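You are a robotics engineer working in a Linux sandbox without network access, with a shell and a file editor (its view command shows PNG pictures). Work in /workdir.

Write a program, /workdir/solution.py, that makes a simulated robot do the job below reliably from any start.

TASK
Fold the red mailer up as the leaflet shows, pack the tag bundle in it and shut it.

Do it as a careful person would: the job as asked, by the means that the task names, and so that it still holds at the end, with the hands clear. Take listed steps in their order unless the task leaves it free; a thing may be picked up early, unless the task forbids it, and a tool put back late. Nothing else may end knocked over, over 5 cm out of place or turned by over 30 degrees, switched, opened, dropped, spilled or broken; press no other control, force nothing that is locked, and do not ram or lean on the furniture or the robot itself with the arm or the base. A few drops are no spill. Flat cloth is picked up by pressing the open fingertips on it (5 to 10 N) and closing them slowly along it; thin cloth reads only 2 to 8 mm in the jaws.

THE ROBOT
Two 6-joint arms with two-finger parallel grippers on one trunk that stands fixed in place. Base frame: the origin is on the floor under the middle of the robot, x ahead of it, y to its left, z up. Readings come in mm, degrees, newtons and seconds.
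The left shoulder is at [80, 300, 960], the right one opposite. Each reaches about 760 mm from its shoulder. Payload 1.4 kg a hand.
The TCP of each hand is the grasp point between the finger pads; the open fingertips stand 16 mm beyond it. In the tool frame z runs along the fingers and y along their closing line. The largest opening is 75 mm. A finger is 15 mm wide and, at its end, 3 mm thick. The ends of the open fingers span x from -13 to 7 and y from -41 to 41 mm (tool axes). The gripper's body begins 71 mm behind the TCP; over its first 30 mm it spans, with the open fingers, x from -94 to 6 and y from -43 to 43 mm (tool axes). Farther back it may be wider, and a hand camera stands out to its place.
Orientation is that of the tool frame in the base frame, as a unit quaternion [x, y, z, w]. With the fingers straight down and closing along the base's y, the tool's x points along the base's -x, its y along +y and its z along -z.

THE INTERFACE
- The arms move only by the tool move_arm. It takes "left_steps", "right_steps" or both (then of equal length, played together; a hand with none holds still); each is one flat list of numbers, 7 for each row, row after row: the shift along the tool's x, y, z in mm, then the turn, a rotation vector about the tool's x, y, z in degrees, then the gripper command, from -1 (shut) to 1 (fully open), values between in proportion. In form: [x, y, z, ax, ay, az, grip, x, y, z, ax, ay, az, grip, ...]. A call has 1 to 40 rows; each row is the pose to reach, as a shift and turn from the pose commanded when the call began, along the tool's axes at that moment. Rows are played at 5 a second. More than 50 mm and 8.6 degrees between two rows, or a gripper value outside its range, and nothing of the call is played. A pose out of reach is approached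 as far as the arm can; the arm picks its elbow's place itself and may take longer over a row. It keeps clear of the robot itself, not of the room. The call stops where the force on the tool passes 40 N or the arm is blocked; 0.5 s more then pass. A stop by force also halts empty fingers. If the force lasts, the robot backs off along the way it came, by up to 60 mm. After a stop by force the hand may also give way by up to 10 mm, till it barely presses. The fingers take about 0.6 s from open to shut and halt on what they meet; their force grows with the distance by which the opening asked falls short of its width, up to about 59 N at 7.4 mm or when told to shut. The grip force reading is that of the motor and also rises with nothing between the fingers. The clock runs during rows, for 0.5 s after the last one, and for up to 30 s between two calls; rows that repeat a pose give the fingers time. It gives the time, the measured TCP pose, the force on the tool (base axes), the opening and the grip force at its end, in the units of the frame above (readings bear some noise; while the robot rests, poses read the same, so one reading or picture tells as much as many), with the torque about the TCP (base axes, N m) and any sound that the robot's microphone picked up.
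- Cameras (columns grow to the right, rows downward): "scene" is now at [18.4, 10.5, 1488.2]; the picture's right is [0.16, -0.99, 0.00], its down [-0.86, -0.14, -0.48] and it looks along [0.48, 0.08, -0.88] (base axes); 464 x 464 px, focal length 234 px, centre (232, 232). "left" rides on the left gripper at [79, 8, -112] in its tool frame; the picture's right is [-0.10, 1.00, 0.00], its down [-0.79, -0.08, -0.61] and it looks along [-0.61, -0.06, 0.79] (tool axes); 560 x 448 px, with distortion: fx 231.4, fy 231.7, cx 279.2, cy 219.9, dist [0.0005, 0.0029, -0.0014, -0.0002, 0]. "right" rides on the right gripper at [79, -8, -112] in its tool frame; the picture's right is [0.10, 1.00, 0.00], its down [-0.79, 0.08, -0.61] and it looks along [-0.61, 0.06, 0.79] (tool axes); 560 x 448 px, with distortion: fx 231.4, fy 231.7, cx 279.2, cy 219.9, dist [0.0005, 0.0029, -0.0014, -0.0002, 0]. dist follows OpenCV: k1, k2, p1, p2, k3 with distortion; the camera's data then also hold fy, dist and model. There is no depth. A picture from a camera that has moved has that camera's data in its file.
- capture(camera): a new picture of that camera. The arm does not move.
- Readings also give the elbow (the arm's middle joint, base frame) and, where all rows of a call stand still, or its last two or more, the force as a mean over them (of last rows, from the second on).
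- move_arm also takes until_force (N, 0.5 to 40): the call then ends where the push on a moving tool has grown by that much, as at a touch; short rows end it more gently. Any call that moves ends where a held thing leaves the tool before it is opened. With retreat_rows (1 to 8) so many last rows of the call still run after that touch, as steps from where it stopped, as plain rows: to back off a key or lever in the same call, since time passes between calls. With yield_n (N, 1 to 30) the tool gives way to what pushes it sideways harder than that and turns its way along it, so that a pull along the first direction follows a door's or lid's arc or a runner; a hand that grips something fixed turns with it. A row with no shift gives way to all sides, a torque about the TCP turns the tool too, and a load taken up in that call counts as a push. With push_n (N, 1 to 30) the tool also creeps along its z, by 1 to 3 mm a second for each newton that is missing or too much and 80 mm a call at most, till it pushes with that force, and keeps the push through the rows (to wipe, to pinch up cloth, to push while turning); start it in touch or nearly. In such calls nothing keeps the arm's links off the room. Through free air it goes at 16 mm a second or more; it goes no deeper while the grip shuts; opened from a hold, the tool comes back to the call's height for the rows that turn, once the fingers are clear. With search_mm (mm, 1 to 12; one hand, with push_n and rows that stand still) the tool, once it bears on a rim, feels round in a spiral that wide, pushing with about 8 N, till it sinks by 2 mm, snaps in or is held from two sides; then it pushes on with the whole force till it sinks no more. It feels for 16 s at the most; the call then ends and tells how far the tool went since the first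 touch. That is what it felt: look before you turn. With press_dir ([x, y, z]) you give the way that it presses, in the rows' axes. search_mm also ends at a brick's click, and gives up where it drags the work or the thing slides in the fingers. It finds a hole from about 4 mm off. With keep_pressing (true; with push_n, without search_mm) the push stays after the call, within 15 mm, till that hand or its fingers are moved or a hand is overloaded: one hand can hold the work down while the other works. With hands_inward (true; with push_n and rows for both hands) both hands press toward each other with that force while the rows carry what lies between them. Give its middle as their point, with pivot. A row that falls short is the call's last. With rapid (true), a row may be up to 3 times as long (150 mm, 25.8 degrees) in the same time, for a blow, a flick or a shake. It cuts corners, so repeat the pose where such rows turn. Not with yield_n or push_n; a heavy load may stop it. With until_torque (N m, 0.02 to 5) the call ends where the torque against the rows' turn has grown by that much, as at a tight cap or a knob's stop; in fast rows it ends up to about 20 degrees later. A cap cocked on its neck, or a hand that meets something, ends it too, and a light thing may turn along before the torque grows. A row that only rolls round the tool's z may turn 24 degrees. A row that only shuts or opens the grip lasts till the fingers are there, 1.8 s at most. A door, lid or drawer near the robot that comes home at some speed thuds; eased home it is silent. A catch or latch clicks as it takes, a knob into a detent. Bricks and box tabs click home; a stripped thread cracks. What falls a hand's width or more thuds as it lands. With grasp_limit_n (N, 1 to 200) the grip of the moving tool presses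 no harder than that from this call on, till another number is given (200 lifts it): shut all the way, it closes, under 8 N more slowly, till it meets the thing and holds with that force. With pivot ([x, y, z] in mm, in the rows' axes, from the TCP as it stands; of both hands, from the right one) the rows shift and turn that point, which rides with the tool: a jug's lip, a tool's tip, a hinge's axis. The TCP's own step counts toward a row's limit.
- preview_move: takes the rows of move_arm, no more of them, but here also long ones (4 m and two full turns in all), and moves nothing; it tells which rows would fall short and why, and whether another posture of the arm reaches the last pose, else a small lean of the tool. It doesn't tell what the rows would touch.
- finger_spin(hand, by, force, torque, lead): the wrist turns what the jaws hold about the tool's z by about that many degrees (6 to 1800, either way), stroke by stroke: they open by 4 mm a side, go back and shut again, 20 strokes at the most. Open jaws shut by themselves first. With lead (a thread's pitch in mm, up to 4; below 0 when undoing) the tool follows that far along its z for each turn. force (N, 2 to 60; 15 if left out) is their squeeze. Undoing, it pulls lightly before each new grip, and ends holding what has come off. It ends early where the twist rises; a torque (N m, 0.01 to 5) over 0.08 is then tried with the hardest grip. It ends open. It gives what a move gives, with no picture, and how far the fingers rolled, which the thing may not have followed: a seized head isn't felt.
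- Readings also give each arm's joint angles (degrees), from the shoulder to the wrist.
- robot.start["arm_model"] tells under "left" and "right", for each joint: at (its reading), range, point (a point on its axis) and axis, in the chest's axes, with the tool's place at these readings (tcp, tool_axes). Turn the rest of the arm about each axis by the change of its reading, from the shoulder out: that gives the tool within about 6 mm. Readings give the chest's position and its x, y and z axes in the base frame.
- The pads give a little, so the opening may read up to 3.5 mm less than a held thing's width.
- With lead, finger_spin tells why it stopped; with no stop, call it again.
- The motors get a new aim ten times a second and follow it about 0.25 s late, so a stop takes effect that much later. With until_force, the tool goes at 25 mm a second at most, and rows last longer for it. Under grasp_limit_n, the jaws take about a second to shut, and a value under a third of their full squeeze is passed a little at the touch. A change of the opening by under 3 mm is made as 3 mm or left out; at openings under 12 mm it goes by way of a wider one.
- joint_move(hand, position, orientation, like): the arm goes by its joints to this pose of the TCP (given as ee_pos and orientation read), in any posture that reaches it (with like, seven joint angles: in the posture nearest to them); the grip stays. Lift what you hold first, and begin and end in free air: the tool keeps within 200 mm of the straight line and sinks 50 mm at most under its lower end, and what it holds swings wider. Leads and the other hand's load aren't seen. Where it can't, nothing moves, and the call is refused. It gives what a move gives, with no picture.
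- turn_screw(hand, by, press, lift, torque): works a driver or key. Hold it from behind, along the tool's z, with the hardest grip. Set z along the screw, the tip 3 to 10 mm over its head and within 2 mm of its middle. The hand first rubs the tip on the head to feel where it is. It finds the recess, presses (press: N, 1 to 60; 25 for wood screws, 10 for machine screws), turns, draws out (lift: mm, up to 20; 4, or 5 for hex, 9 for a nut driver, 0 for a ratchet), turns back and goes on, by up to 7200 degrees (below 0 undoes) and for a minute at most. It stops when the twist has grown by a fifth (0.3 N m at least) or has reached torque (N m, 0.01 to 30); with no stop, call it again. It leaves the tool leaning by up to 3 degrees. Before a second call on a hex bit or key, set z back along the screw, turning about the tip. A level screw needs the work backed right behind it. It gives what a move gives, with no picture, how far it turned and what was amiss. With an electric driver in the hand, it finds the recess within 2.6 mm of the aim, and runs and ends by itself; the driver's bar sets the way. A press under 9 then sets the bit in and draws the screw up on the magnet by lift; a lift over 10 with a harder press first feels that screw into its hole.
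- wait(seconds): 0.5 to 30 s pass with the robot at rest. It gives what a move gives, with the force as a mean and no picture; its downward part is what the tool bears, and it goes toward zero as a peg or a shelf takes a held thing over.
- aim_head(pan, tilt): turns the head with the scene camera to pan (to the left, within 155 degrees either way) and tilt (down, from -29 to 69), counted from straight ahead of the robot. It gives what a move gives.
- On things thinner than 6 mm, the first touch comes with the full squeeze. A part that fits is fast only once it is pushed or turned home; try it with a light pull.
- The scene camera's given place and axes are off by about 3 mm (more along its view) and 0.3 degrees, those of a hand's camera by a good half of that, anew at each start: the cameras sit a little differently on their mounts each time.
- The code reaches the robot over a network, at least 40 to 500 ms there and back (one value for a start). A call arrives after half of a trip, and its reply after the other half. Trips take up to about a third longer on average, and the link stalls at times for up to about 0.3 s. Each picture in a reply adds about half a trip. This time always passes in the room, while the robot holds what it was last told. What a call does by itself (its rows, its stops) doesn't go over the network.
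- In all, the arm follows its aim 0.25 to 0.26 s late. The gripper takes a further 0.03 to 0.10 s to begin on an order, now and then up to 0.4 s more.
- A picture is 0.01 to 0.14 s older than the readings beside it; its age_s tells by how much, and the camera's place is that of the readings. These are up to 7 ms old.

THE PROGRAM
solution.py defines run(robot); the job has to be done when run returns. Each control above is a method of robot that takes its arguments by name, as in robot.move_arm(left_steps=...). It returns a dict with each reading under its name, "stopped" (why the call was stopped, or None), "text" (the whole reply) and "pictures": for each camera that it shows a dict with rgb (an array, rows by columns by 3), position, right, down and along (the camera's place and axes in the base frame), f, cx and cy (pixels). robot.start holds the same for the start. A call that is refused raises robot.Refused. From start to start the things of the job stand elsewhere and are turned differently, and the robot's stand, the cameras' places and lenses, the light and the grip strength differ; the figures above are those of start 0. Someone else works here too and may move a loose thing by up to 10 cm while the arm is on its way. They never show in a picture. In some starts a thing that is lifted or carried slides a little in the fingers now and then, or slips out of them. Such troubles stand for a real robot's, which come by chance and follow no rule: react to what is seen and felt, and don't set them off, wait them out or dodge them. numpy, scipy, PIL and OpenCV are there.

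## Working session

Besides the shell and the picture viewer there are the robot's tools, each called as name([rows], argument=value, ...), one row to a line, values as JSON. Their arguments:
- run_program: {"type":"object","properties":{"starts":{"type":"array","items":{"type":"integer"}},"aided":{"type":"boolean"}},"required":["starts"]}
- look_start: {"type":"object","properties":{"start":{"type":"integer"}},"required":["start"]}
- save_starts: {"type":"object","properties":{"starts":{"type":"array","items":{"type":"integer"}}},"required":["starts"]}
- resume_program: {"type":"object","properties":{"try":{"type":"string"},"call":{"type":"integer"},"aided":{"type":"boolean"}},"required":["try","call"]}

Start 0 reads:
time: 0.0
left_ee_pos: [302.8, 301.4, 975.0]
left_orientation: [0.003, 1.0, -0.002, 0.002]
left_contact_force: [-1.6, 0.0, 0.2]
left_torque: [-0.02, 0.0, 0.01]
left_gripper_width: 75.0
left_grasp_force: 0.0
left_joint angles: [-0.3, 3.0, 0.0, 102.6, 74.2, 89.8, -0.7]
left_elbow: [94.0, 299.8, 1224.1]
right_ee_pos: [301.2, -389.5, 972.0]
right_orientation: [0.003, 1.0, -0.004, -0.004]
right_contact_force: [-0.5, -0.5, 0.1]
right_torque: [-0.03, 0.01, -0.01]
right_gripper_width: 75.0
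right_grasp_force: 0.1
right_joint angles: [-17.2, 6.1, 0.0, 100.0, 74.1, 90.4, -16.9]
right_elbow: [106.1, -314.1, 1223.0]
chest position: [0.0, -0.1, 960.0]
chest axes: [[1.0, 0.0, 0.0], [0.0, 1.0, 0.0], [0.0, 0.0, 1.0]]
head pan, tilt: [9.2, 61.2]
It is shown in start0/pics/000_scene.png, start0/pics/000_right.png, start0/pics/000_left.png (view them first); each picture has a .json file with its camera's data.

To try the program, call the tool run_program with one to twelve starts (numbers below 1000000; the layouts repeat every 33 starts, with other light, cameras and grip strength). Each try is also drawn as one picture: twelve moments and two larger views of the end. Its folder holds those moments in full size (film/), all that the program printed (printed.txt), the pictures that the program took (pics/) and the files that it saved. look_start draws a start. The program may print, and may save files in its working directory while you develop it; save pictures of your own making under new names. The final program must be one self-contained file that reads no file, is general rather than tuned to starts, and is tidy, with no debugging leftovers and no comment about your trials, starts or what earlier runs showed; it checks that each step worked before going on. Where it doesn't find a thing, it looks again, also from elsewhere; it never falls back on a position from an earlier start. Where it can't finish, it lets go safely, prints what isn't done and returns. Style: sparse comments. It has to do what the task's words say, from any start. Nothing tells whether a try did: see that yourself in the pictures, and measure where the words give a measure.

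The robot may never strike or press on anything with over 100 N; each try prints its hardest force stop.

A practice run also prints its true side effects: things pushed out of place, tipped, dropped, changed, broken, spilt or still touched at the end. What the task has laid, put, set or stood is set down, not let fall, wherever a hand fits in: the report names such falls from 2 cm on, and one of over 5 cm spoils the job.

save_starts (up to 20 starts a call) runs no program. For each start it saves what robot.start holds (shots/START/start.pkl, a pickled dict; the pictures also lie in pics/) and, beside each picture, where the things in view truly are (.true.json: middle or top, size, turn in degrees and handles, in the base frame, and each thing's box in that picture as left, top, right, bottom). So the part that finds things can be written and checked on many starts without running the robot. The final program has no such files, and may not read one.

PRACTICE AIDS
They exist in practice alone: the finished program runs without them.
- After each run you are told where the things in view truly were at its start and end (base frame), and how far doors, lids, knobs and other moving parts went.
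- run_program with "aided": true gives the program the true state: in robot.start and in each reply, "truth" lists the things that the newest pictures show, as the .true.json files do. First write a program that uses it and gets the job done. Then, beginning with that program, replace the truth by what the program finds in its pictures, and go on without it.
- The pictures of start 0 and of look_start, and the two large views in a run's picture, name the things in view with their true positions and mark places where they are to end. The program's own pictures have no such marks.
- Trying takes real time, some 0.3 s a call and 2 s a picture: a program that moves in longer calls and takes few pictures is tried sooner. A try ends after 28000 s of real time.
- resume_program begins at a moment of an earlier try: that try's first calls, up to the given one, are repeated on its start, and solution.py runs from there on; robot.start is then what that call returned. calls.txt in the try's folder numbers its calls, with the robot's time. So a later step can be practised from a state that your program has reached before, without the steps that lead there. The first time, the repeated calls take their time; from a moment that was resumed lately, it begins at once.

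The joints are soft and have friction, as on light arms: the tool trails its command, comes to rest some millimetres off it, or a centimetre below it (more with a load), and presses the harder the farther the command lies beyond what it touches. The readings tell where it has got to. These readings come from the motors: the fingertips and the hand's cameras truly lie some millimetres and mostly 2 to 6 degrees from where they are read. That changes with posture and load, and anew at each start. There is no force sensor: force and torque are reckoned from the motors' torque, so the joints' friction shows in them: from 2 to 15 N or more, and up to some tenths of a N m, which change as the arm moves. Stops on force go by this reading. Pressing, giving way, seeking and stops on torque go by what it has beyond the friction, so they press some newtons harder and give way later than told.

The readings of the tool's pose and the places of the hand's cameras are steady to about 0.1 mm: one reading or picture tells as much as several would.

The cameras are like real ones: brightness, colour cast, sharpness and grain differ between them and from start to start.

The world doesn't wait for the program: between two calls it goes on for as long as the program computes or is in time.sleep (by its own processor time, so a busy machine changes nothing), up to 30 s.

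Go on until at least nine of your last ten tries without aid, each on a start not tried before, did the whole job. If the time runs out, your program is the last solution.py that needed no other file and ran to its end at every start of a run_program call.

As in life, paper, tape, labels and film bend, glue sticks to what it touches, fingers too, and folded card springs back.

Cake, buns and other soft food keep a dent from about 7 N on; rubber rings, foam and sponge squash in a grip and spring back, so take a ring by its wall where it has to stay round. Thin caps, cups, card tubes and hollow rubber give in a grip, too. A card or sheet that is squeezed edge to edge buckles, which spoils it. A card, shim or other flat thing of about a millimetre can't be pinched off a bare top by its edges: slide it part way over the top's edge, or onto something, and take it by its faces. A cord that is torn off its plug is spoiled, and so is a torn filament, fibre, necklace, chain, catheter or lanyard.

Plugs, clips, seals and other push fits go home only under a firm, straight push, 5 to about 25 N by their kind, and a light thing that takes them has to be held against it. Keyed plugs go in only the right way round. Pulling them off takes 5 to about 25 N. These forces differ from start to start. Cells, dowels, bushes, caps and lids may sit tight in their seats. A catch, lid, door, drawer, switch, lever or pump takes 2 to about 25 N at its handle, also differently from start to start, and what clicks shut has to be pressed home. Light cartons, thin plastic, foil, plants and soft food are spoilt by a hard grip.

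```bash
cd /workdir; ls -laR . | head -50; cat start0/pics/*.json; nproc; free -g; python3 -c "import numpy, scipy, cv2, PIL; print(numpy.__version__, scipy.__version__, cv2.__version__, PIL.__version__)"
```

```text
.:
total 16
drwxr-xr-x  4 agent agent 4096 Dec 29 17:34 .
drwxr-xr-x 22 root  root  4096 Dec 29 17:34 ..
drwxr-xr-x  2 agent agent 4096 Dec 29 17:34 pics
drwxr-xr-x  3 agent agent 4096 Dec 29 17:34 start0

./pics:
total 8
drwxr-xr-x 2 agent agent 4096 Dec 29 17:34 .
drwxr-xr-x 4 agent agent 4096 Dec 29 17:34 ..

./start0:
total 12
drwxr-xr-x 3 agent agent 4096 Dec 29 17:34 .
drwxr-xr-x 4 agent agent 4096 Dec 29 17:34 ..
drwxr-xr-x 2 agent agent 4096 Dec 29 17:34 pics

./start0/pics:
total 900
drwxr-xr-x 2 agent agent   4096 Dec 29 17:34 .
drwxr-xr-x 3 agent agent   4096 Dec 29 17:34 ..
-rw-r--r-- 1 agent agent    276 Jan  1  1970 000_left.json
-rw-r--r-- 1 agent agent 290066 Jan  1  1970 000_left.png
-rw-r--r-- 1 agent agent    276 Jan  1  1970 000_right.json
-rw-r--r-- 1 agent agent 291350 Jan  1  1970 000_right.png
-rw-r--r-- 1 agent agent    193 Jan  1  1970 000_scene.json
-rw-r--r-- 1 agent agent 312457 Jan  1  1970 000_scene.png
{"position": [223.9, 309.5, 1086.5], "right": [0.1035, 0.9946, -0.0025], "down": [0.7849, -0.0801, 0.6143], "along": [0.6109, -0.0655, -0.789], "f": 231.4, "cx": 279.2, "cy": 219.9, "fy": 231.7, "dist": [0.0005, 0.0029, -0.0014, -0.0002, 0], "model": "radial", "age_s": 0.045}{"position": [223.2, -395.9, 1085.0], "right": [-0.0909, 0.9959, -0.0049], "down": [0.7918, 0.0753, 0.606], "along": [0.6039, 0.0511, -0.7954], "f": 231.4, "cx": 279.2, "cy": 219.9, "fy": 231.7, "dist": [0.0005, 0.0029, -0.0014, -0.0002, 0], "model": "radial", "age_s": 0.045}{"position": [18.4, 10.5, 1488.2], "right": [0.1603, -0.9871, 0.0], "down": [-0.8648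, -0.1404, -0.482], "along": [0.4758, 0.0773, -0.8762], "f": 234.3, "cx": 232.0, "cy": 232.0, "age_s": 0.037}2
               total        used        free      shared  buff/cache   available
Mem:               3           0           3           0           0           3
Swap:              0           0           0
2.3.5 1.16.1 4.12.0 12.3.0
```

View /workdir/start0/pics/000_scene.png

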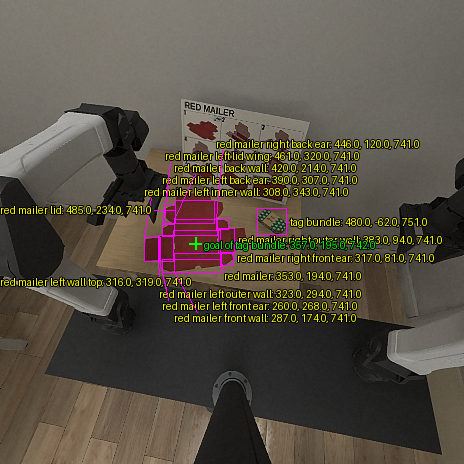

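View /workdir/start0/pics/000_right.png

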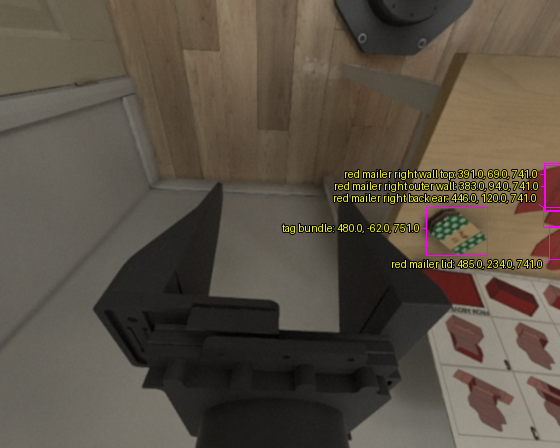

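View /workdir/start0/pics/000_left.png

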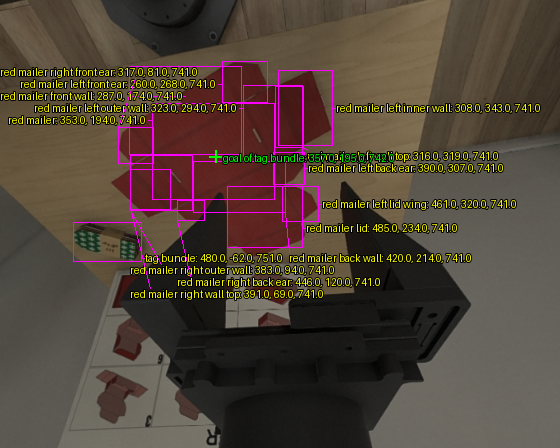

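save_starts(starts=[0,1,2,3,4,5,6,7,8,9,10,11,12,13,14,15,16,17,18,19])

```text
shots/0: start.pkl, pics/000_scene.true.json, pics/000_right.true.json, pics/000_left.true.json
shots/1: start.pkl, pics/000_scene.true.json, pics/000_right.true.json, pics/000_left.true.json
shots/2: start.pkl, pics/000_scene.true.json, pics/000_right.true.json, pics/000_left.true.json
shots/3: start.pkl, pics/000_scene.true.json, pics/000_right.true.json, pics/000_left.true.json
shots/4: start.pkl, pics/000_scene.true.json, pics/000_right.true.json, pics/000_left.true.json
shots/5: start.pkl, pics/000_scene.true.json, pics/000_right.true.json, pics/000_left.true.json
shots/6: start.pkl, pics/000_scene.true.json, pics/000_right.true.json, pics/000_left.true.json
shots/7: start.pkl, pics/000_scene.true.json, pics/000_right.true.json, pics/000_left.true.json
shots/8: start.pkl, pics/000_scene.true.json, pics/000_right.true.json, pics/000_left.true.json
shots/9: start.pkl, pics/000_scene.true.json, pics/000_right.true.json, pics/000_left.true.json
shots/10: start.pkl, pics/000_scene.true.json, pics/000_right.true.json, pics/000_left.true.json
shots/11: start.pkl, pics/000_scene.true.json, pics/000_right.true.json, pics/000_left.true.json
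shots/12: start.pkl, pics/000_scene.true.json, pics/000_right.true.json, pics/000_left.true.json
shots/13: start.pkl, pics/000_scene.true.json, pics/000_right.true.json, pics/000_left.true.json
shots/14: start.pkl, pics/000_scene.true.json, pics/000_right.true.json, pics/000_left.true.json
shots/15: start.pkl, pics/000_scene.true.json, pics/000_right.true.json, pics/000_left.true.json
shots/16: start.pkl, pics/000_scene.true.json, pics/000_right.true.json, pics/000_left.true.json
shots/17: start.pkl, pics/000_scene.true.json, pics/000_right.true.json, pics/000_left.true.json
shots/18: start.pkl, pics/000_scene.true.json, pics/000_right.true.json, pics/000_left.true.json
shots/19: start.pkl, pics/000_scene.true.json, pics/000_right.true.json, pics/000_left.true.json
```

save_starts(starts=[20,21,22,23,24,25,26,27,28,29,30,31,32])

```text
shots/20: start.pkl, pics/000_scene.true.json, pics/000_right.true.json, pics/000_left.true.json
shots/21: start.pkl, pics/000_scene.true.json, pics/000_right.true.json, pics/000_left.true.json
shots/22: start.pkl, pics/000_scene.true.json, pics/000_right.true.json, pics/000_left.true.json
shots/23: start.pkl, pics/000_scene.true.json, pics/000_right.true.json, pics/000_left.true.json
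shots/24: start.pkl, pics/000_scene.true.json, pics/000_right.true.json, pics/000_left.true.json
shots/25: start.pkl, pics/000_scene.true.json, pics/000_right.true.json, pics/000_left.true.json
shots/26: start.pkl, pics/000_scene.true.json, pics/000_right.true.json, pics/000_left.true.json
shots/27: start.pkl, pics/000_scene.true.json, pics/000_right.true.json, pics/000_left.true.json
shots/28: start.pkl, pics/000_scene.true.json, pics/000_right.true.json, pics/000_left.true.json
shots/29: start.pkl, pics/000_scene.true.json, pics/000_right.true.json, pics/000_left.true.json
shots/30: start.pkl, pics/000_scene.true.json, pics/000_right.true.json, pics/000_left.true.json
shots/31: start.pkl, pics/000_scene.true.json, pics/000_right.true.json, pics/000_left.true.json
shots/32: start.pkl, pics/000_scene.true.json, pics/000_right.true.json, pics/000_left.true.json
```

```bash
cd /workdir; ls -R shots/0; cat shots/0/pics/000_scene.true.json; echo; python3 -c "
import pickle
d=pickle.load(open('shots/0/start.pkl','rb'))
for k,v in d.items():
    if k!='pictures': print(k, v)
print({k:{a:(b if a!='rgb' else b.shape) for a,b in v.items()} for k,v in d['pictures'].items()})
"
```

```text
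shots/0:
pics
start.pkl

shots/0/pics:
000_left.json
000_left.png
000_left.true.json
000_right.json
000_right.png
000_right.true.json
000_scene.json
000_scene.png
000_scene.true.json
{"time_s": 0.0, "things": [{"name": "red mailer", "centre": [353.0, 194.0, 741.0], "size": [161.0, 92.0, 2.0], "yaw": -73.0, "tilt": 0, "foot_top_z": [740.0, 742.0], "box": [173, 230, 220, 259]}, {"name": "tag bundle", "centre": [480.0, -62.0, 751.0], "size": [105.0, 55.0, 22.0], "yaw": -123.0, "tilt": 0, "foot_top_z": [740.0, 762.0], "box": [257, 208, 286, 234]}, {"name": "red mailer inside", "top": [357.0, 195.0, 742.0], "size": [122.0, 66.0], "yaw": -73.0}, {"name": "red mailer left wall top", "centre": [316.0, 319.0, 741.0], "moves": "turns", "axis": [0.96, 0.29, 0.0], "pivot": [316.0, 316.0, 741.0], "now": -0.0, "shut_open": [90.0, 0.0], "box": [158, 237, 160, 260]}, {"name": "red mailer left outer wall", "centre": [323.0, 294.0, 741.0], "moves": "turns", "axis": [0.96, 0.29, 0.0], "pivot": [330.0, 271.0, 741.0], "now": -0.0, "shut_open": [90.0, 0.0], "box": [159, 235, 173, 261]}, {"name": "red mailer left inner wall", "centre": [308.0, 343.0, 741.0], "handles": [[304.0, 357.0, 741.0]], "moves": "turns", "axis": [0.96, 0.29, 0.0], "pivot": [315.0, 321.0, 741.0], "now": 0.0, "shut_open": [90.0, 0.0], "box": [144, 237, 159, 261]}, {"name": "red mailer left front ear", "centre": [260.0, 268.0, 741.0], "handles": [[259.0, 283.0, 741.0]], "moves": "turns", "axis": [0.96, 0.29, 0.0], "pivot": [264.0, 249.0, 741.0], "now": -0.0, "shut_open": [90.0, 0.0], "box": [162, 259, 174, 272]}, {"name": "red mailer left back ear", "centre": [390.0, 307.0, 741.0], "handles": [[382.0, 320.0, 741.0]], "moves": "turns", "axis": [0.96, 0.29, 0.0], "pivot": [398.0, 289.0, 741.0], "now": 0.0, "shut_open": [90.0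, 0.0], "box": [162, 224, 174, 236]}, {"name": "red mailer front wall", "centre": [287.0, 174.0, 741.0], "moves": "turns", "axis": [-0.29, 0.96, 0.0], "pivot": [309.0, 181.0, 741.0], "now": 0.0, "shut_open": [90.0, 0.0], "box": [174, 253, 221, 272]}, {"name": "red mailer back wall", "centre": [420.0, 214.0, 741.0], "moves": "turns", "axis": [0.29, -0.96, 0.0], "pivot": [397.0, 207.0, 741.0], "now": -0.0, "shut_open": [90.0, 0.0], "box": [174, 219, 217, 235]}, {"name": "red mailer left lid wing", "centre": [461.0, 320.0, 741.0], "handles": [[466.0, 336.0, 741.0]], "moves": "turns", "axis": [0.96, 0.29, 0.0], "pivot": [463.0, 303.0, 741.0], "now": 0.0, "shut_open": [90.0, 0.0], "box": [165, 205, 175, 223]}, {"name": "red mailer lid", "centre": [485.0, 234.0, 741.0], "moves": "turns", "axis": [0.29, -0.96, 0.0], "pivot": [442.0, 221.0, 741.0], "now": -0.0, "shut_open": [90.0, 0.0], "box": [175, 200, 214, 223]}, {"name": "red mailer right front ear", "centre": [317.0, 81.0, 741.0], "handles": [[324.0, 68.0, 741.0]], "moves": "turns", "axis": [-0.96, -0.29, 0.0], "pivot": [309.0, 99.0, 741.0], "now": -0.0, "shut_open": [90.0, 0.0], "box": [220, 252, 233, 265]}, {"name": "red mailer right outer wall", "centre": [383.0, 94.0, 741.0], "moves": "turns", "axis": [-0.96, -0.29, 0.0], "pivot": [377.0, 116.0, 741.0], "now": -0.0, "shut_open": [90.0, 0.0], "box": [218, 228, 234, 253]}, {"name": "red mailer right back ear", "centre": [446.0, 120.0, 741.0], "handles": [[447.0, 105.0, 741.0]], "moves": "turns", "axis": [-0.96, -0.29, 0.0], "pivot": [443.0, 139.0, 741.0], "now": 0.0, "shut_open": [90.0, 0.0], "box": [216, 219, 228, 229]}, {"name": "red mailer right wall top", "centre": [391.0, 69.0, 741.0], "moves": "turns", "axis": [-0.96, -0.29, 0.0], "pivot": [390.0, 71.0, 741.0], "now":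 -0.0, "shut_open": [90.0, 0.0]}]}
stopped None
text time: 0.0
left_ee_pos: [302.8, 301.4, 975.0]
left_orientation: [0.003, 1.0, -0.002, 0.002]
left_contact_force: [-1.6, 0.0, 0.2]
left_torque: [-0.02, 0.0, 0.01]
left_gripper_width: 75.0
left_grasp_force: 0.0
left_joint angles: [-0.3, 3.0, 0.0, 102.6, 74.2, 89.8, -0.7]
left_elbow: [94.0, 299.8, 1224.1]
right_ee_pos: [301.2, -389.5, 972.0]
right_orientation: [0.003, 1.0, -0.004, -0.004]
right_contact_force: [-0.5, -0.5, 0.1]
right_torque: [-0.03, 0.01, -0.01]
right_gripper_width: 75.0
right_grasp_force: 0.1
right_joint angles: [-17.2, 6.1, 0.0, 100.0, 74.1, 90.4, -16.9]
right_elbow: [106.1, -314.1, 1223.0]
chest position: [0.0, -0.1, 960.0]
chest axes: [[1.0, 0.0, 0.0], [0.0, 1.0, 0.0], [0.0, 0.0, 1.0]]
head pan, tilt: [9.2, 61.2]
time 0.0
left_ee_pos [302.8, 301.4, 975.0]
left_orientation [0.003, 1.0, -0.002, 0.002]
left_contact_force [-1.6, 0.0, 0.2]
left_torque [-0.02, 0.0, 0.01]
left_gripper_width 75.0
left_grasp_force 0.0
left_joint angles [-0.3, 3.0, 0.0, 102.6, 74.2, 89.8, -0.7]
left_elbow [94.0, 299.8, 1224.1]
right_ee_pos [301.2, -389.5, 972.0]
right_orientation [0.003, 1.0, -0.004, -0.004]
right_contact_force [-0.5, -0.5, 0.1]
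right_torque [-0.03, 0.01, -0.01]
right_gripper_width 75.0
right_grasp_force 0.1
right_joint angles [-17.2, 6.1, 0.0, 100.0, 74.1, 90.4, -16.9]
right_elbow [106.1, -314.1, 1223.0]
chest position [0.0, -0.1, 960.0]
chest axes [[1.0, 0.0, 0.0], [0.0, 1.0, 0.0], [0.0, 0.0, 1.0]]
head pan, tilt [9.2, 61.2]
arm_model {'left': {'at': [-0.35, 3.03, 0.0, 102.6, 74.2, 89.82, -0.65], 'range': [[-148.0, 173.0], [-88.0, 118.0], [0.0, 0.0], [2.0, 175.0], [-88.0, 88.0], [2.0, 178.0], [-118.0, 118.0]], 'point': [[60.0, 300.0, -40.9], [80.0, 300.1, 0.0], [80.0, 300.1, 0.0], [94.0, 300.2, 263.6], [346.1, 301.7, 255.4], [385.8, 302.0, 181.5], [346.4, 301.6, 146.1]], 'axis': [[0.0, 0.0, -1.0], [-0.0061, 1.0, 0.0], [0.0, 0.0, 0.0], [-0.0061, 1.0, 0.0], [-0.0061, 1.0, 0.0], [1.0, 0.0061, 0.0029], [-0.0029, 0.0031, 1.0]], 'slides': [False, False, False, False, False, False, False], 'tcp': [302.8, 301.5, 15.0], 'tool_axes': [[-1.0, 0.0053, -0.0029], [0.0053, 1.0, -0.0031], [0.0029, -0.0031, -1.0]]}, 'right': {'at': [-17.2, 6.1, 0.0, 100.03, 74.14, 90.45, -16.86], 'range': [[-148.0, 173.0], [-88.0, 118.0], [0.0, 0.0], [2.0, 175.0], [-88.0, 88.0], [2.0, 178.0], [-118.0, 118.0]], 'point': [[60.0, -300.0, -40.9], [79.1, -305.9, 0.0], [79.1, -305.9, 0.0], [105.9, -314.2, 262.5], [346.7, -388.7, 252.0], [384.1, -400.3, 177.9], [346.1, -388.9, 142.7]], 'axis': [[0.0, 0.0, 1.0], [0.2957, 0.9553, 0.0], [0.0, 0.0, 0.0], [0.2957, 0.9553, 0.0], [0.2957, 0.9553, 0.0], [-0.9553, 0.2957, 0.0048], [-0.0069, -0.0061, -1.0]], 'slides': [False, False, False, False, False, False, False], 'tcp': [301.2, -389.4, 12.1], 'tool_axes': [[-1.0, 0.0059, 0.0068], [0.0059, 1.0, -0.0061], [-0.0069, -0.0061, -1.0]]}}
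{'scene': {'position': array([  18.4,   10.5, 1488.2]), 'right': array([ 0.1603, -0.9871,  0.    ]), 'down': array([-0.8648, -0.1404, -0.482 ]), 'along': array([ 0.4758,  0.0773, -0.8762]), 'f': 234.3, 'cx': 232.0, 'cy': 232.0, 'age_s': 0.037, 'rgb': (464, 464, 3)}, 'right': {'position': array([ 223.2, -395.9, 1085. ]), 'right': array([-0.0909,  0.9959, -0.0049]), 'down': array([0.7918, 0.0753, 0.606 ]), 'along': array([ 0.6039,  0.0511, -0.7954]), 'f': 231.4, 'cx': 279.2, 'cy': 219.9, 'fy': 231.7, 'dist': array([ 0.0005,  0.0029, -0.0014, -0.0002,  0.    ]), 'model': 'radial', 'age_s': 0.045, 'rgb': (448, 560, 3)}, 'left': {'position': array([ 223.9,  309.5, 1086.5]), 'right': array([ 0.1035,  0.9946, -0.0025]), 'down': array([ 0.7849, -0.0801,  0.6143]), 'along': array([ 0.6109, -0.0655, -0.789 ]), 'f': 231.4, 'cx': 279.2, 'cy': 219.9, 'fy': 231.7, 'dist': array([ 0.0005,  0.0029, -0.0014, -0.0002,  0.    ]), 'model': 'radial', 'age_s': 0.045, 'rgb': (448, 560, 3)}}
```

```bash
cd /workdir; mkdir -p v; python3 -c "
import cv2, numpy as np
ims=[cv2.imread(f'shots/{i}/pics/000_scene.png')[60:380,60:404] for i in range(20)]
rows=[np.hstack(ims[i:i+5]) for i in range(0,20,5)]
cv2.imwrite('v/all.png',np.vstack(rows))
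im=cv2.imread('shots/0/pics/000_scene.png')[80:300,120:340]
cv2.imwrite('v/s0.png',cv2.resize(im,None,fx=5,fy=5,interpolation=cv2.INTER_CUBIC))
im=cv2.imread('shots/0/pics/000_left.png')
cv2.imwrite('v/l0.png',cv2.resize(im,None,fx=2.5,fy=2.5,interpolation=cv2.INTER_CUBIC))
"
```

```text
(no output)
```

View /workdir/v/all.png

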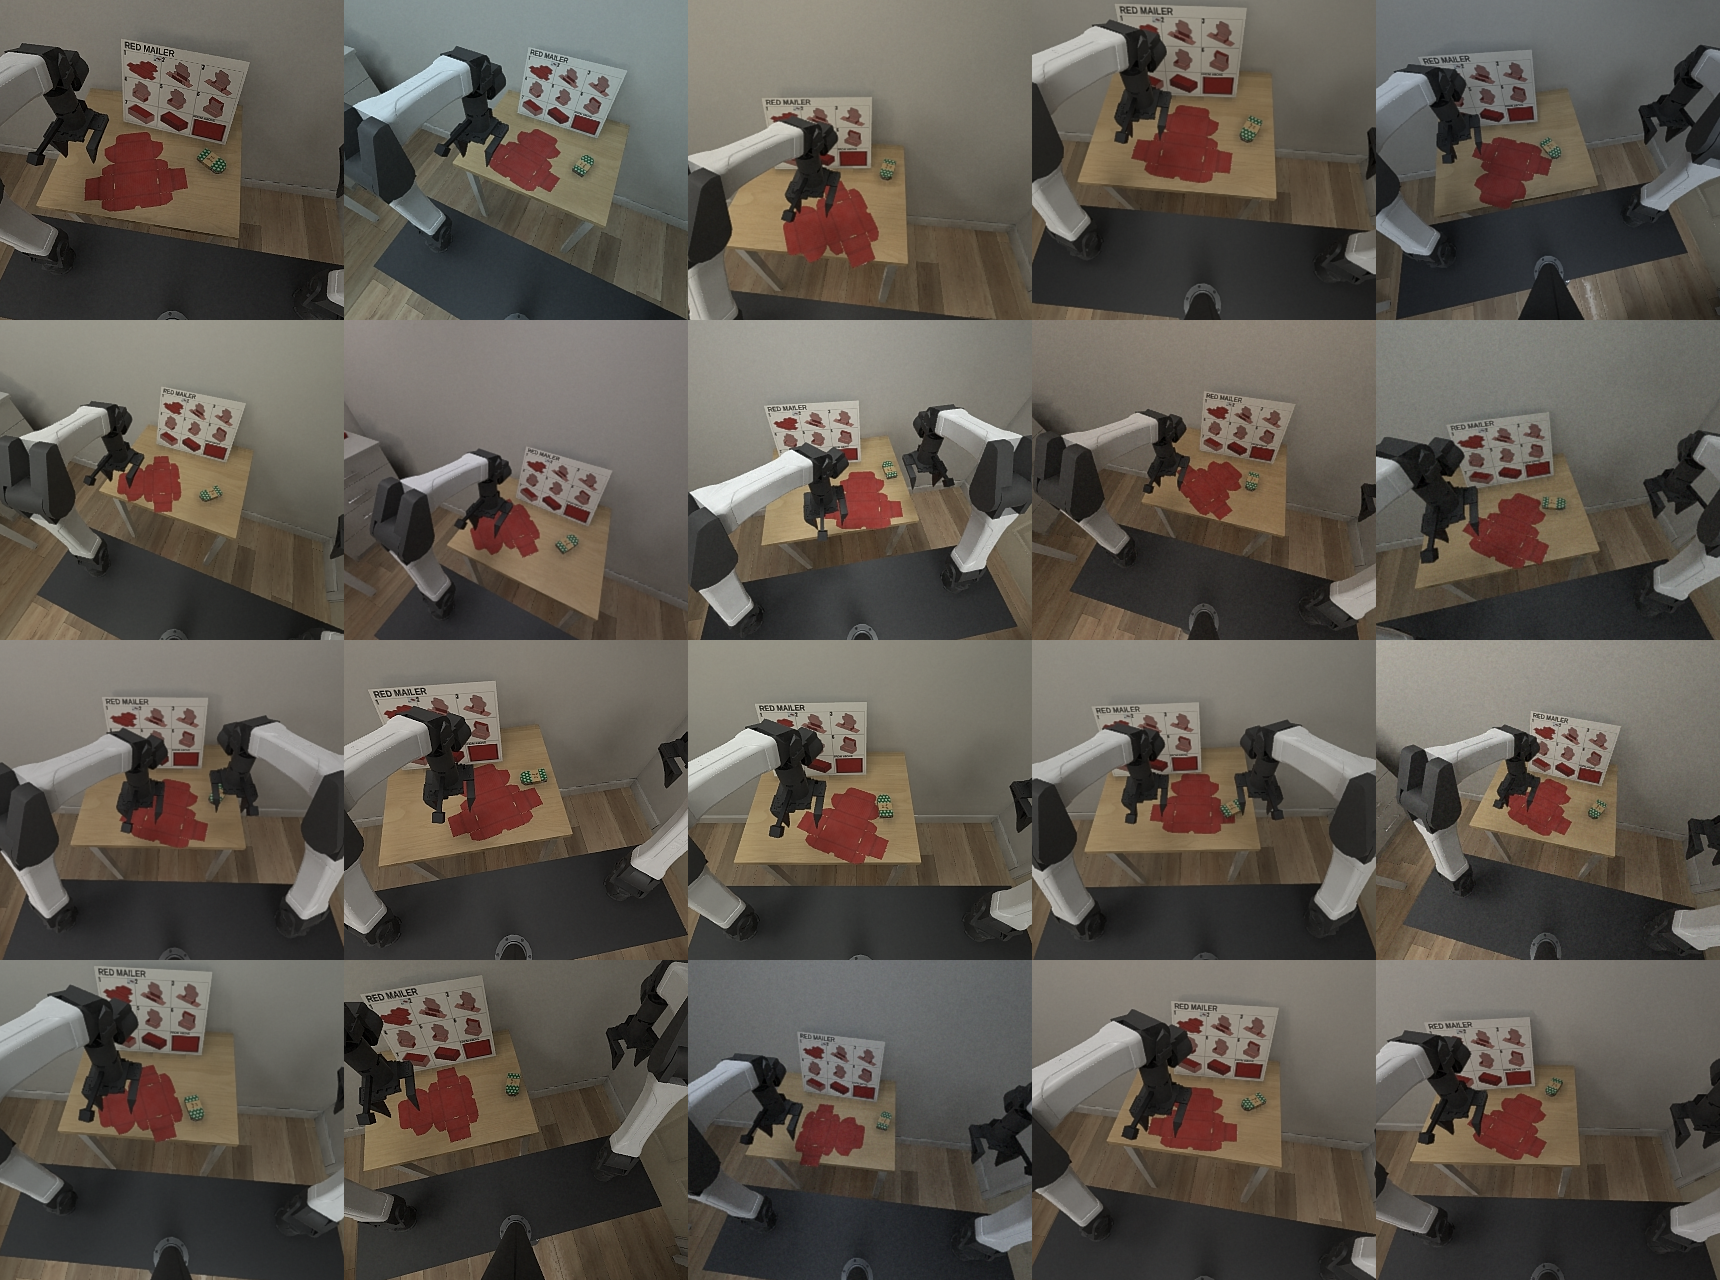

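View /workdir/v/s0.png

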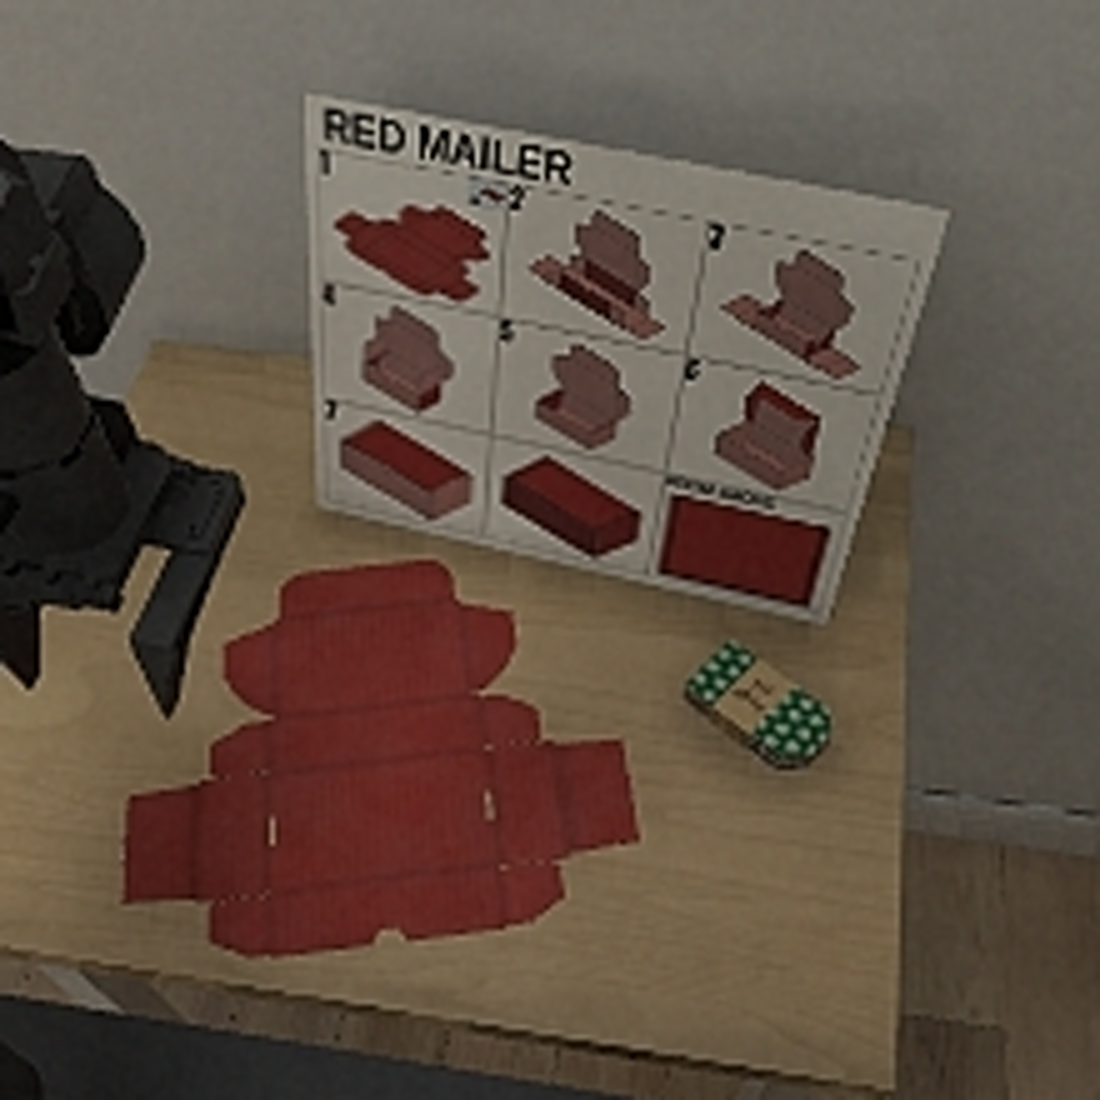

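View /workdir/v/l0.png

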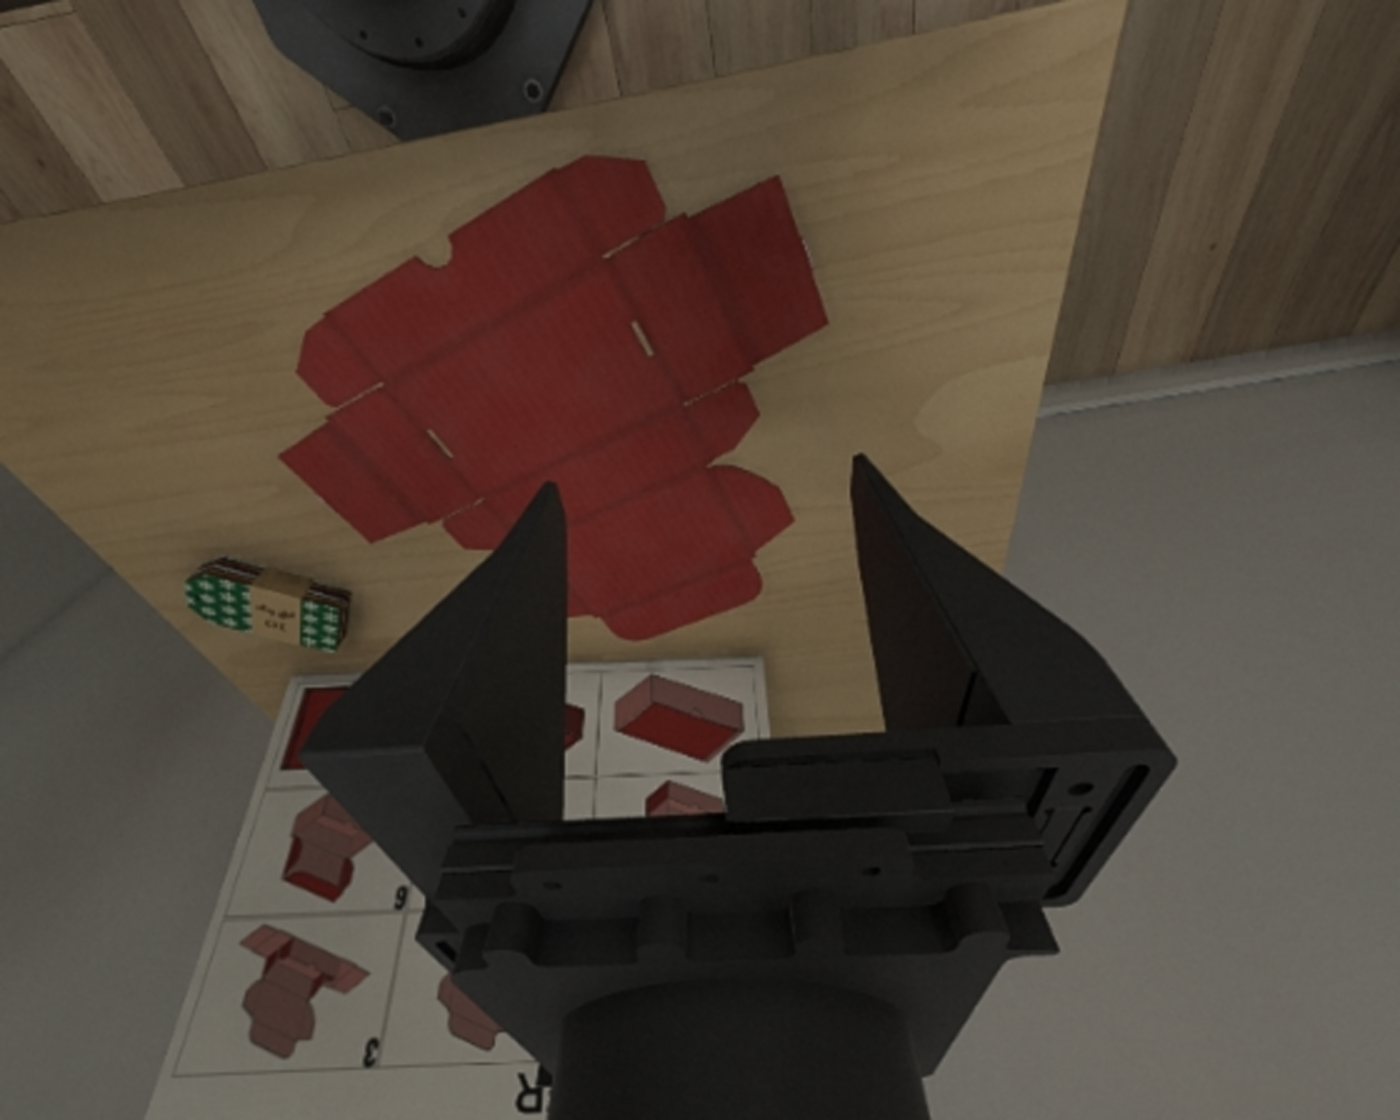

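```bash
cd /workdir; cat > tab.py <<'E'
import json,glob,pickle,numpy as np
for i in range(33):
    th={}
    for c in ['scene','left','right']:
        for t in json.load(open(f'shots/{i}/pics/000_{c}.true.json'))['things']: th[t['name']]=t
    d=pickle.load(open(f'shots/{i}/start.pkl','rb'))
    m=th.get('red mailer'); b=th.get('tag bundle')
    fw=th.get('red mailer front wall'); bw=th.get('red mailer back wall')
    ang=None
    if bw and m:
        v=np.array(bw['pivot'])-m['centre']; ang=round(np.degrees(np.arctan2(v[1],v[0])))
    elif fw and m:
        v=-np.array(fw['pivot'])+m['centre']; ang=round(np.degrees(np.arctan2(v[1],v[0])))
    print(i,m and (m['centre'],m['size'],m['yaw']),'lid dir',ang,b and (b['centre'],b['size'],b['yaw']),d['head pan, tilt'],np.round(d['pictures']['scene']['position']),round(d['pictures']['scene']['f']),d['chest position'][2])
names=set()
for f in glob.glob('shots/*/pics/*.true.json'):
    for t in json.load(open(f))['things']: names.add(t['name'])
print(sorted(names))
E
python3 tab.py
```

```text
0 ([353.0, 194.0, 741.0], [161.0, 92.0, 2.0], -73.0) lid dir 16 ([480.0, -62.0, 751.0], [105.0, 55.0, 22.0], -123.0) [9.2, 61.2] [  18.   10. 1488.] 234 960.0
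1 ([489.0, 232.0, 741.0], [161.0, 92.0, 2.0], -101.0) lid dir -11 ([594.0, -22.0, 751.0], [105.0, 55.0, 22.0], -15.0) [25.4, 57.6] [  17.   30. 1492.] 207 959.9
2 ([465.0, 103.0, 741.0], [161.0, 92.0, 2.0], 27.0) lid dir 117 ([714.0, -44.0, 751.0], [105.0, 55.0, 22.0], 168.0) [5.6, 48.9] [  32.    8. 1504.] 233 960.1
3 ([401.0, 114.0, 741.0], [161.0, 92.0, 2.0], -94.0) lid dir -4 ([529.0, -128.0, 751.0], [105.0, 55.0, 22.0], 156.0) [5.0, 66.2] [  13.    5. 1483.] 233 959.8
4 ([420.0, 75.0, 741.0], [161.0, 92.0, 2.0], 64.0) lid dir 153 ([427.0, -107.0, 751.0], [105.0, 55.0, 22.0], -152.0) [-11.3, 67.1] [  11.  -11. 1482.] 186 960.0
5 ([536.0, 289.0, 741.0], [161.0, 92.0, 2.0], 25.0) lid dir 116 ([541.0, 38.0, 751.0], [105.0, 55.0, 22.0], 135.0) [21.2, 55.7] [  21.   26. 1495.] 184 959.8
6 ([513.0, 269.0, 741.0], [161.0, 92.0, 2.0], 49.0) lid dir 139 ([513.0, 0.0, 751.0], [105.0, 55.0, 22.0], -33.0) [25.8, 45.0] [  27.   35. 1509.] 180 960.0
7 ([412.0, -82.0, 741.0], [161.0, 92.0, 2.0], -98.0) lid dir -9 ([615.0, -256.0, 751.0], [105.0, 55.0, 22.0], 4.0) [-9.0, 56.9] [  23.  -11. 1493.] 184 960.0
8 ([459.0, 138.0, 741.0], [161.0, 92.0, 2.0], -127.0) lid dir -37 ([562.0, -96.0, 751.0], [105.0, 55.0, 22.0], 175.0) [14.6, 59.3] [  19.   17. 1490.] 174 960.0
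9 ([395.0, 89.0, 741.0], [161.0, 92.0, 2.0], -124.0) lid dir -34 ([511.0, -142.0, 751.0], [105.0, 55.0, 22.0], -107.0) [-11.8, 53.0] [  27.  -15. 1498.] 200 960.0
10 ([424.0, 51.0, 741.0], [161.0, 92.0, 2.0], -104.0) lid dir -14 ([559.0, -182.0, 751.0], [105.0, 55.0, 22.0], 149.0) [1.2, 59.3] [  22.    2. 1490.] 208 959.9
11 ([410.0, -9.0, 741.0], [161.0, 92.0, 2.0], -77.0) lid dir 13 ([531.0, -178.0, 751.0], [105.0, 55.0, 22.0], 91.0) [-10.0, 62.9] [  16.  -11. 1486.] 221 960.0
12 ([384.0, 73.0, 741.0], [161.0, 92.0, 2.0], -112.0) lid dir -23 ([504.0, -100.0, 753.0], [105.0, 55.0, 22.0], 5.0) [0.1, 58.6] [  22.    0. 1491.] 213 959.9
13 ([482.0, 44.0, 741.0], [161.0, 92.0, 2.0], -93.0) lid dir -2 ([500.0, -129.0, 753.0], [105.0, 55.0, 22.0], -62.0) [-0.8, 58.2] [ 2.300e+01 -1.000e+00  1.492e+03] 206 960.0
14 ([459.0, 168.0, 741.0], [161.0, 92.0, 2.0], -108.0) lid dir -18 ([534.0, -122.0, 751.0], [105.0, 55.0, 22.0], 154.0) [12.9, 58.4] [  21.   15. 1491.] 176 960.1
15 ([483.0, 110.0, 741.0], [161.0, 92.0, 2.0], 21.0) lid dir 110 ([452.0, -50.0, 751.0], [105.0, 55.0, 22.0], -160.0) [4.7, 65.8] [  14.    5. 1483.] 216 960.1
16 ([486.0, 150.0, 741.0], [161.0, 92.0, 2.0], 4.0) lid dir 94 ([503.0, -116.0, 751.0], [105.0, 55.0, 22.0], 162.0) [-13.0, 68.8] [   8.  -12. 1480.] 198 959.9
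17 ([478.0, 256.0, 741.0], [161.0, 92.0, 2.0], 179.0) lid dir -91 ([576.0, -62.0, 751.0], [105.0, 55.0, 22.0], -14.0) [6.5, 57.9] [  23.    8. 1492.] 180 960.1
18 ([477.0, 133.0, 741.0], [161.0, 92.0, 2.0], -86.0) lid dir 4 ([647.0, -98.0, 751.0], [105.0, 55.0, 22.0], 128.0) [9.4, 58.5] [  21.   11. 1491.] 219 959.9
19 ([458.0, 193.0, 741.0], [161.0, 92.0, 2.0], -116.0) lid dir -26 ([717.0, -10.0, 751.0], [105.0, 55.0, 22.0], 155.0) [1.4, 59.3] [  21.    2. 1490.] 202 959.9
20 ([564.0, 176.0, 741.0], [161.0, 92.0, 2.0], 66.0) lid dir 156 ([598.0, -95.0, 751.0], [105.0, 55.0, 22.0], 145.0) [18.3, 60.0] [  17.   21. 1490.] 181 960.2
21 ([466.0, 245.0, 741.0], [161.0, 92.0, 2.0], -125.0) lid dir -34 ([604.0, -105.0, 751.0], [105.0, 55.0, 22.0], -56.0) [9.3, 65.1] [  14.   10. 1484.] 198 960.1
22 ([501.0, 202.0, 741.0], [161.0, 92.0, 2.0], -86.0) lid dir 4 ([656.0, 15.0, 751.0], [105.0, 55.0, 22.0], -73.0) [10.5, 47.5] [  32.   14. 1506.] 206 960.0
23 ([500.0, 230.0, 741.0], [161.0, 92.0, 2.0], -139.0) lid dir -49 ([678.0, -84.0, 751.0], [105.0, 55.0, 22.0], 133.0) [11.9, 52.3] [  27.   16. 1499.] 220 960.2
24 ([335.0, 23.0, 741.0], [161.0, 92.0, 2.0], -57.0) lid dir 33 ([492.0, -140.0, 751.0], [105.0, 55.0, 22.0], -151.0) [0.2, 68.8] [  10.    0. 1480.] 187 960.1
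25 ([528.0, 80.0, 741.0], [161.0, 92.0, 2.0], 56.0) lid dir None ([631.0, -77.0, 751.0], [105.0, 55.0, 22.0], -162.0) [6.4, 64.5] [  15.    7. 1485.] 212 959.9
26 ([477.0, 16.0, 741.0], [161.0, 92.0, 2.0], 71.0) lid dir 162 ([614.0, -168.0, 751.0], [105.0, 55.0, 22.0], -17.0) [-8.3, 56.6] [  24.  -10. 1494.] 195 960.0
27 ([359.0, 238.0, 741.0], [161.0, 92.0, 2.0], -46.0) lid dir 44 ([430.0, -114.0, 751.0], [105.0, 55.0, 22.0], 21.0) [5.5, 63.8] [  16.    6. 1485.] 175 960.2
28 ([471.0, 118.0, 741.0], [161.0, 92.0, 2.0], -132.0) lid dir -41 ([630.0, -123.0, 751.0], [105.0, 55.0, 22.0], -115.0) [13.6, 52.3] [  27.   18. 1499.] 186 959.9
29 ([463.0, 235.0, 741.0], [161.0, 92.0, 2.0], 177.0) lid dir -94 ([509.0, -85.0, 751.0], [105.0, 55.0, 22.0], 156.0) [19.9, 53.4] [  23.   25. 1498.] 218 959.9
30 ([498.0, 155.0, 741.0], [161.0, 92.0, 2.0], -83.0) lid dir 6 ([572.0, -93.0, 751.0], [105.0, 55.0, 22.0], 93.0) [19.8, 65.2] [  11.   20. 1484.] 186 959.9
31 ([425.0, 91.0, 741.0], [161.0, 92.0, 2.0], -78.0) lid dir 13 ([543.0, -61.0, 751.0], [105.0, 55.0, 22.0], 91.0) [12.8, 63.9] [  14.   14. 1485.] 200 959.8
32 ([454.0, 115.0, 741.0], [161.0, 92.0, 2.0], 7.0) lid dir 97 ([408.0, -133.0, 751.0], [105.0, 55.0, 22.0], -107.0) [-12.3, 56.5] [  23.  -15. 1494.] 174 960.0
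['red mailer', 'red mailer back wall', 'red mailer front wall', 'red mailer inside', 'red mailer left back ear', 'red mailer left front ear', 'red mailer left inner wall', 'red mailer left lid wing', 'red mailer left outer wall', 'red mailer left wall top', 'red mailer lid', 'red mailer right back ear', 'red mailer right front ear', 'red mailer right inner wall', 'red mailer right lid wing', 'red mailer right outer wall', 'red mailer right wall top', 'red mailer tuck flap', 'tag bundle']
```

look_start(start=2)

```text
time: 0.0
left_ee_pos: [357.7, 170.2, 952.3]
left_orientation: [0.002, 1.0, 0.002, 0.003]
left_contact_force: [-1.4, 0.2, -0.5]
left_torque: [-0.06, 0.0, 0.03]
left_gripper_width: 75.0
left_grasp_force: 0.0
left_joint angles: [20.9, 20.4, 0.0, 86.6, 72.6, 90.3, 20.8]
left_elbow: [165.1, 259.9, 1207.0]
right_ee_pos: [352.1, -487.1, 951.8]
right_orientation: [0.003, 1.0, -0.005, 0.001]
right_contact_force: [-0.1, 0.1, -0.2]
right_torque: [0.01, -0.01, -0.01]
right_gripper_width: 75.0
right_grasp_force: 0.1
right_joint angles: [-28.9, 24.9, 0.0, 80.5, 74.2, 90.4, -28.7]
right_elbow: [175.0, -362.9, 1200.1]
chest position: [-0.0, -0.1, 960.1]
chest axes: [[1.0, 0.0, 0.0], [0.0, 1.0, 0.0], [0.0, 0.0, 1.0]]
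head pan, tilt: [5.6, 48.9]
pictures: runs/003_start2/pics/000_scene.png, runs/003_start2/pics/000_right.png, runs/003_start2/pics/000_left.png
```

```bash
cd /workdir; cat > solution.py <<'E'
import numpy as np, pickle, json
from scipy.spatial.transform import Rotation as Rot
def run(robot):
    print([m for m in dir(robot) if not m.startswith('_')])
    st=robot.start
    print(json.dumps(st.get('truth'))[:3000])
    def pose(r,h): return np.array(r[h+'_ee_pos']),Rot.from_quat(r[h+'_orientation']).as_matrix()
    cmd={h:pose(st,h) for h in('left','right')}
    def go(h,p,R,g=1):
        p0,R0=cmd[h]
        d=R0.T@(np.array(p)-p0); rv=Rot.from_matrix(R0.T@R).as_rotvec(degrees=True)
        n=int(max(np.linalg.norm(d)/30,np.linalg.norm(rv)/7))+1
        rows=[]
        for i in range(1,n+1): rows+=list(d*i/n)+list(rv*i/n)+[g]
        r=robot.move_arm(**{h+'_steps':[float(x) for x in rows]})
        cmd[h]=(np.array(p,float),R)
        print(r['text']); print(list(r.keys()), list(r['pictures'].keys()))
        return r
    D=np.diag([-1.,1,-1])
    def ori(yaw,pitch): return Rot.from_euler('z',yaw,degrees=True).as_matrix()@Rot.from_euler('y',-pitch,degrees=True).as_matrix()@D
    go('left',[330,194,930],ori(0,-20))
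    robot.capture(camera='left')
    go('left',[420,200,900],ori(0,-25))
    robot.capture(camera='left')
    go('left',[480,120,930],ori(0,25))
    robot.capture(camera='left')
    go('left',[520,60,900],ori(10,30))
    robot.capture(camera='left')
    go('left',[520,140,880],ori(10,30))
    robot.capture(camera='left')
    go('left',[520,-10,880],ori(10,30))
    robot.capture(camera='left')
    r=robot.capture(camera='scene')
    print(r.keys())
E
```

```text
(no output)
```

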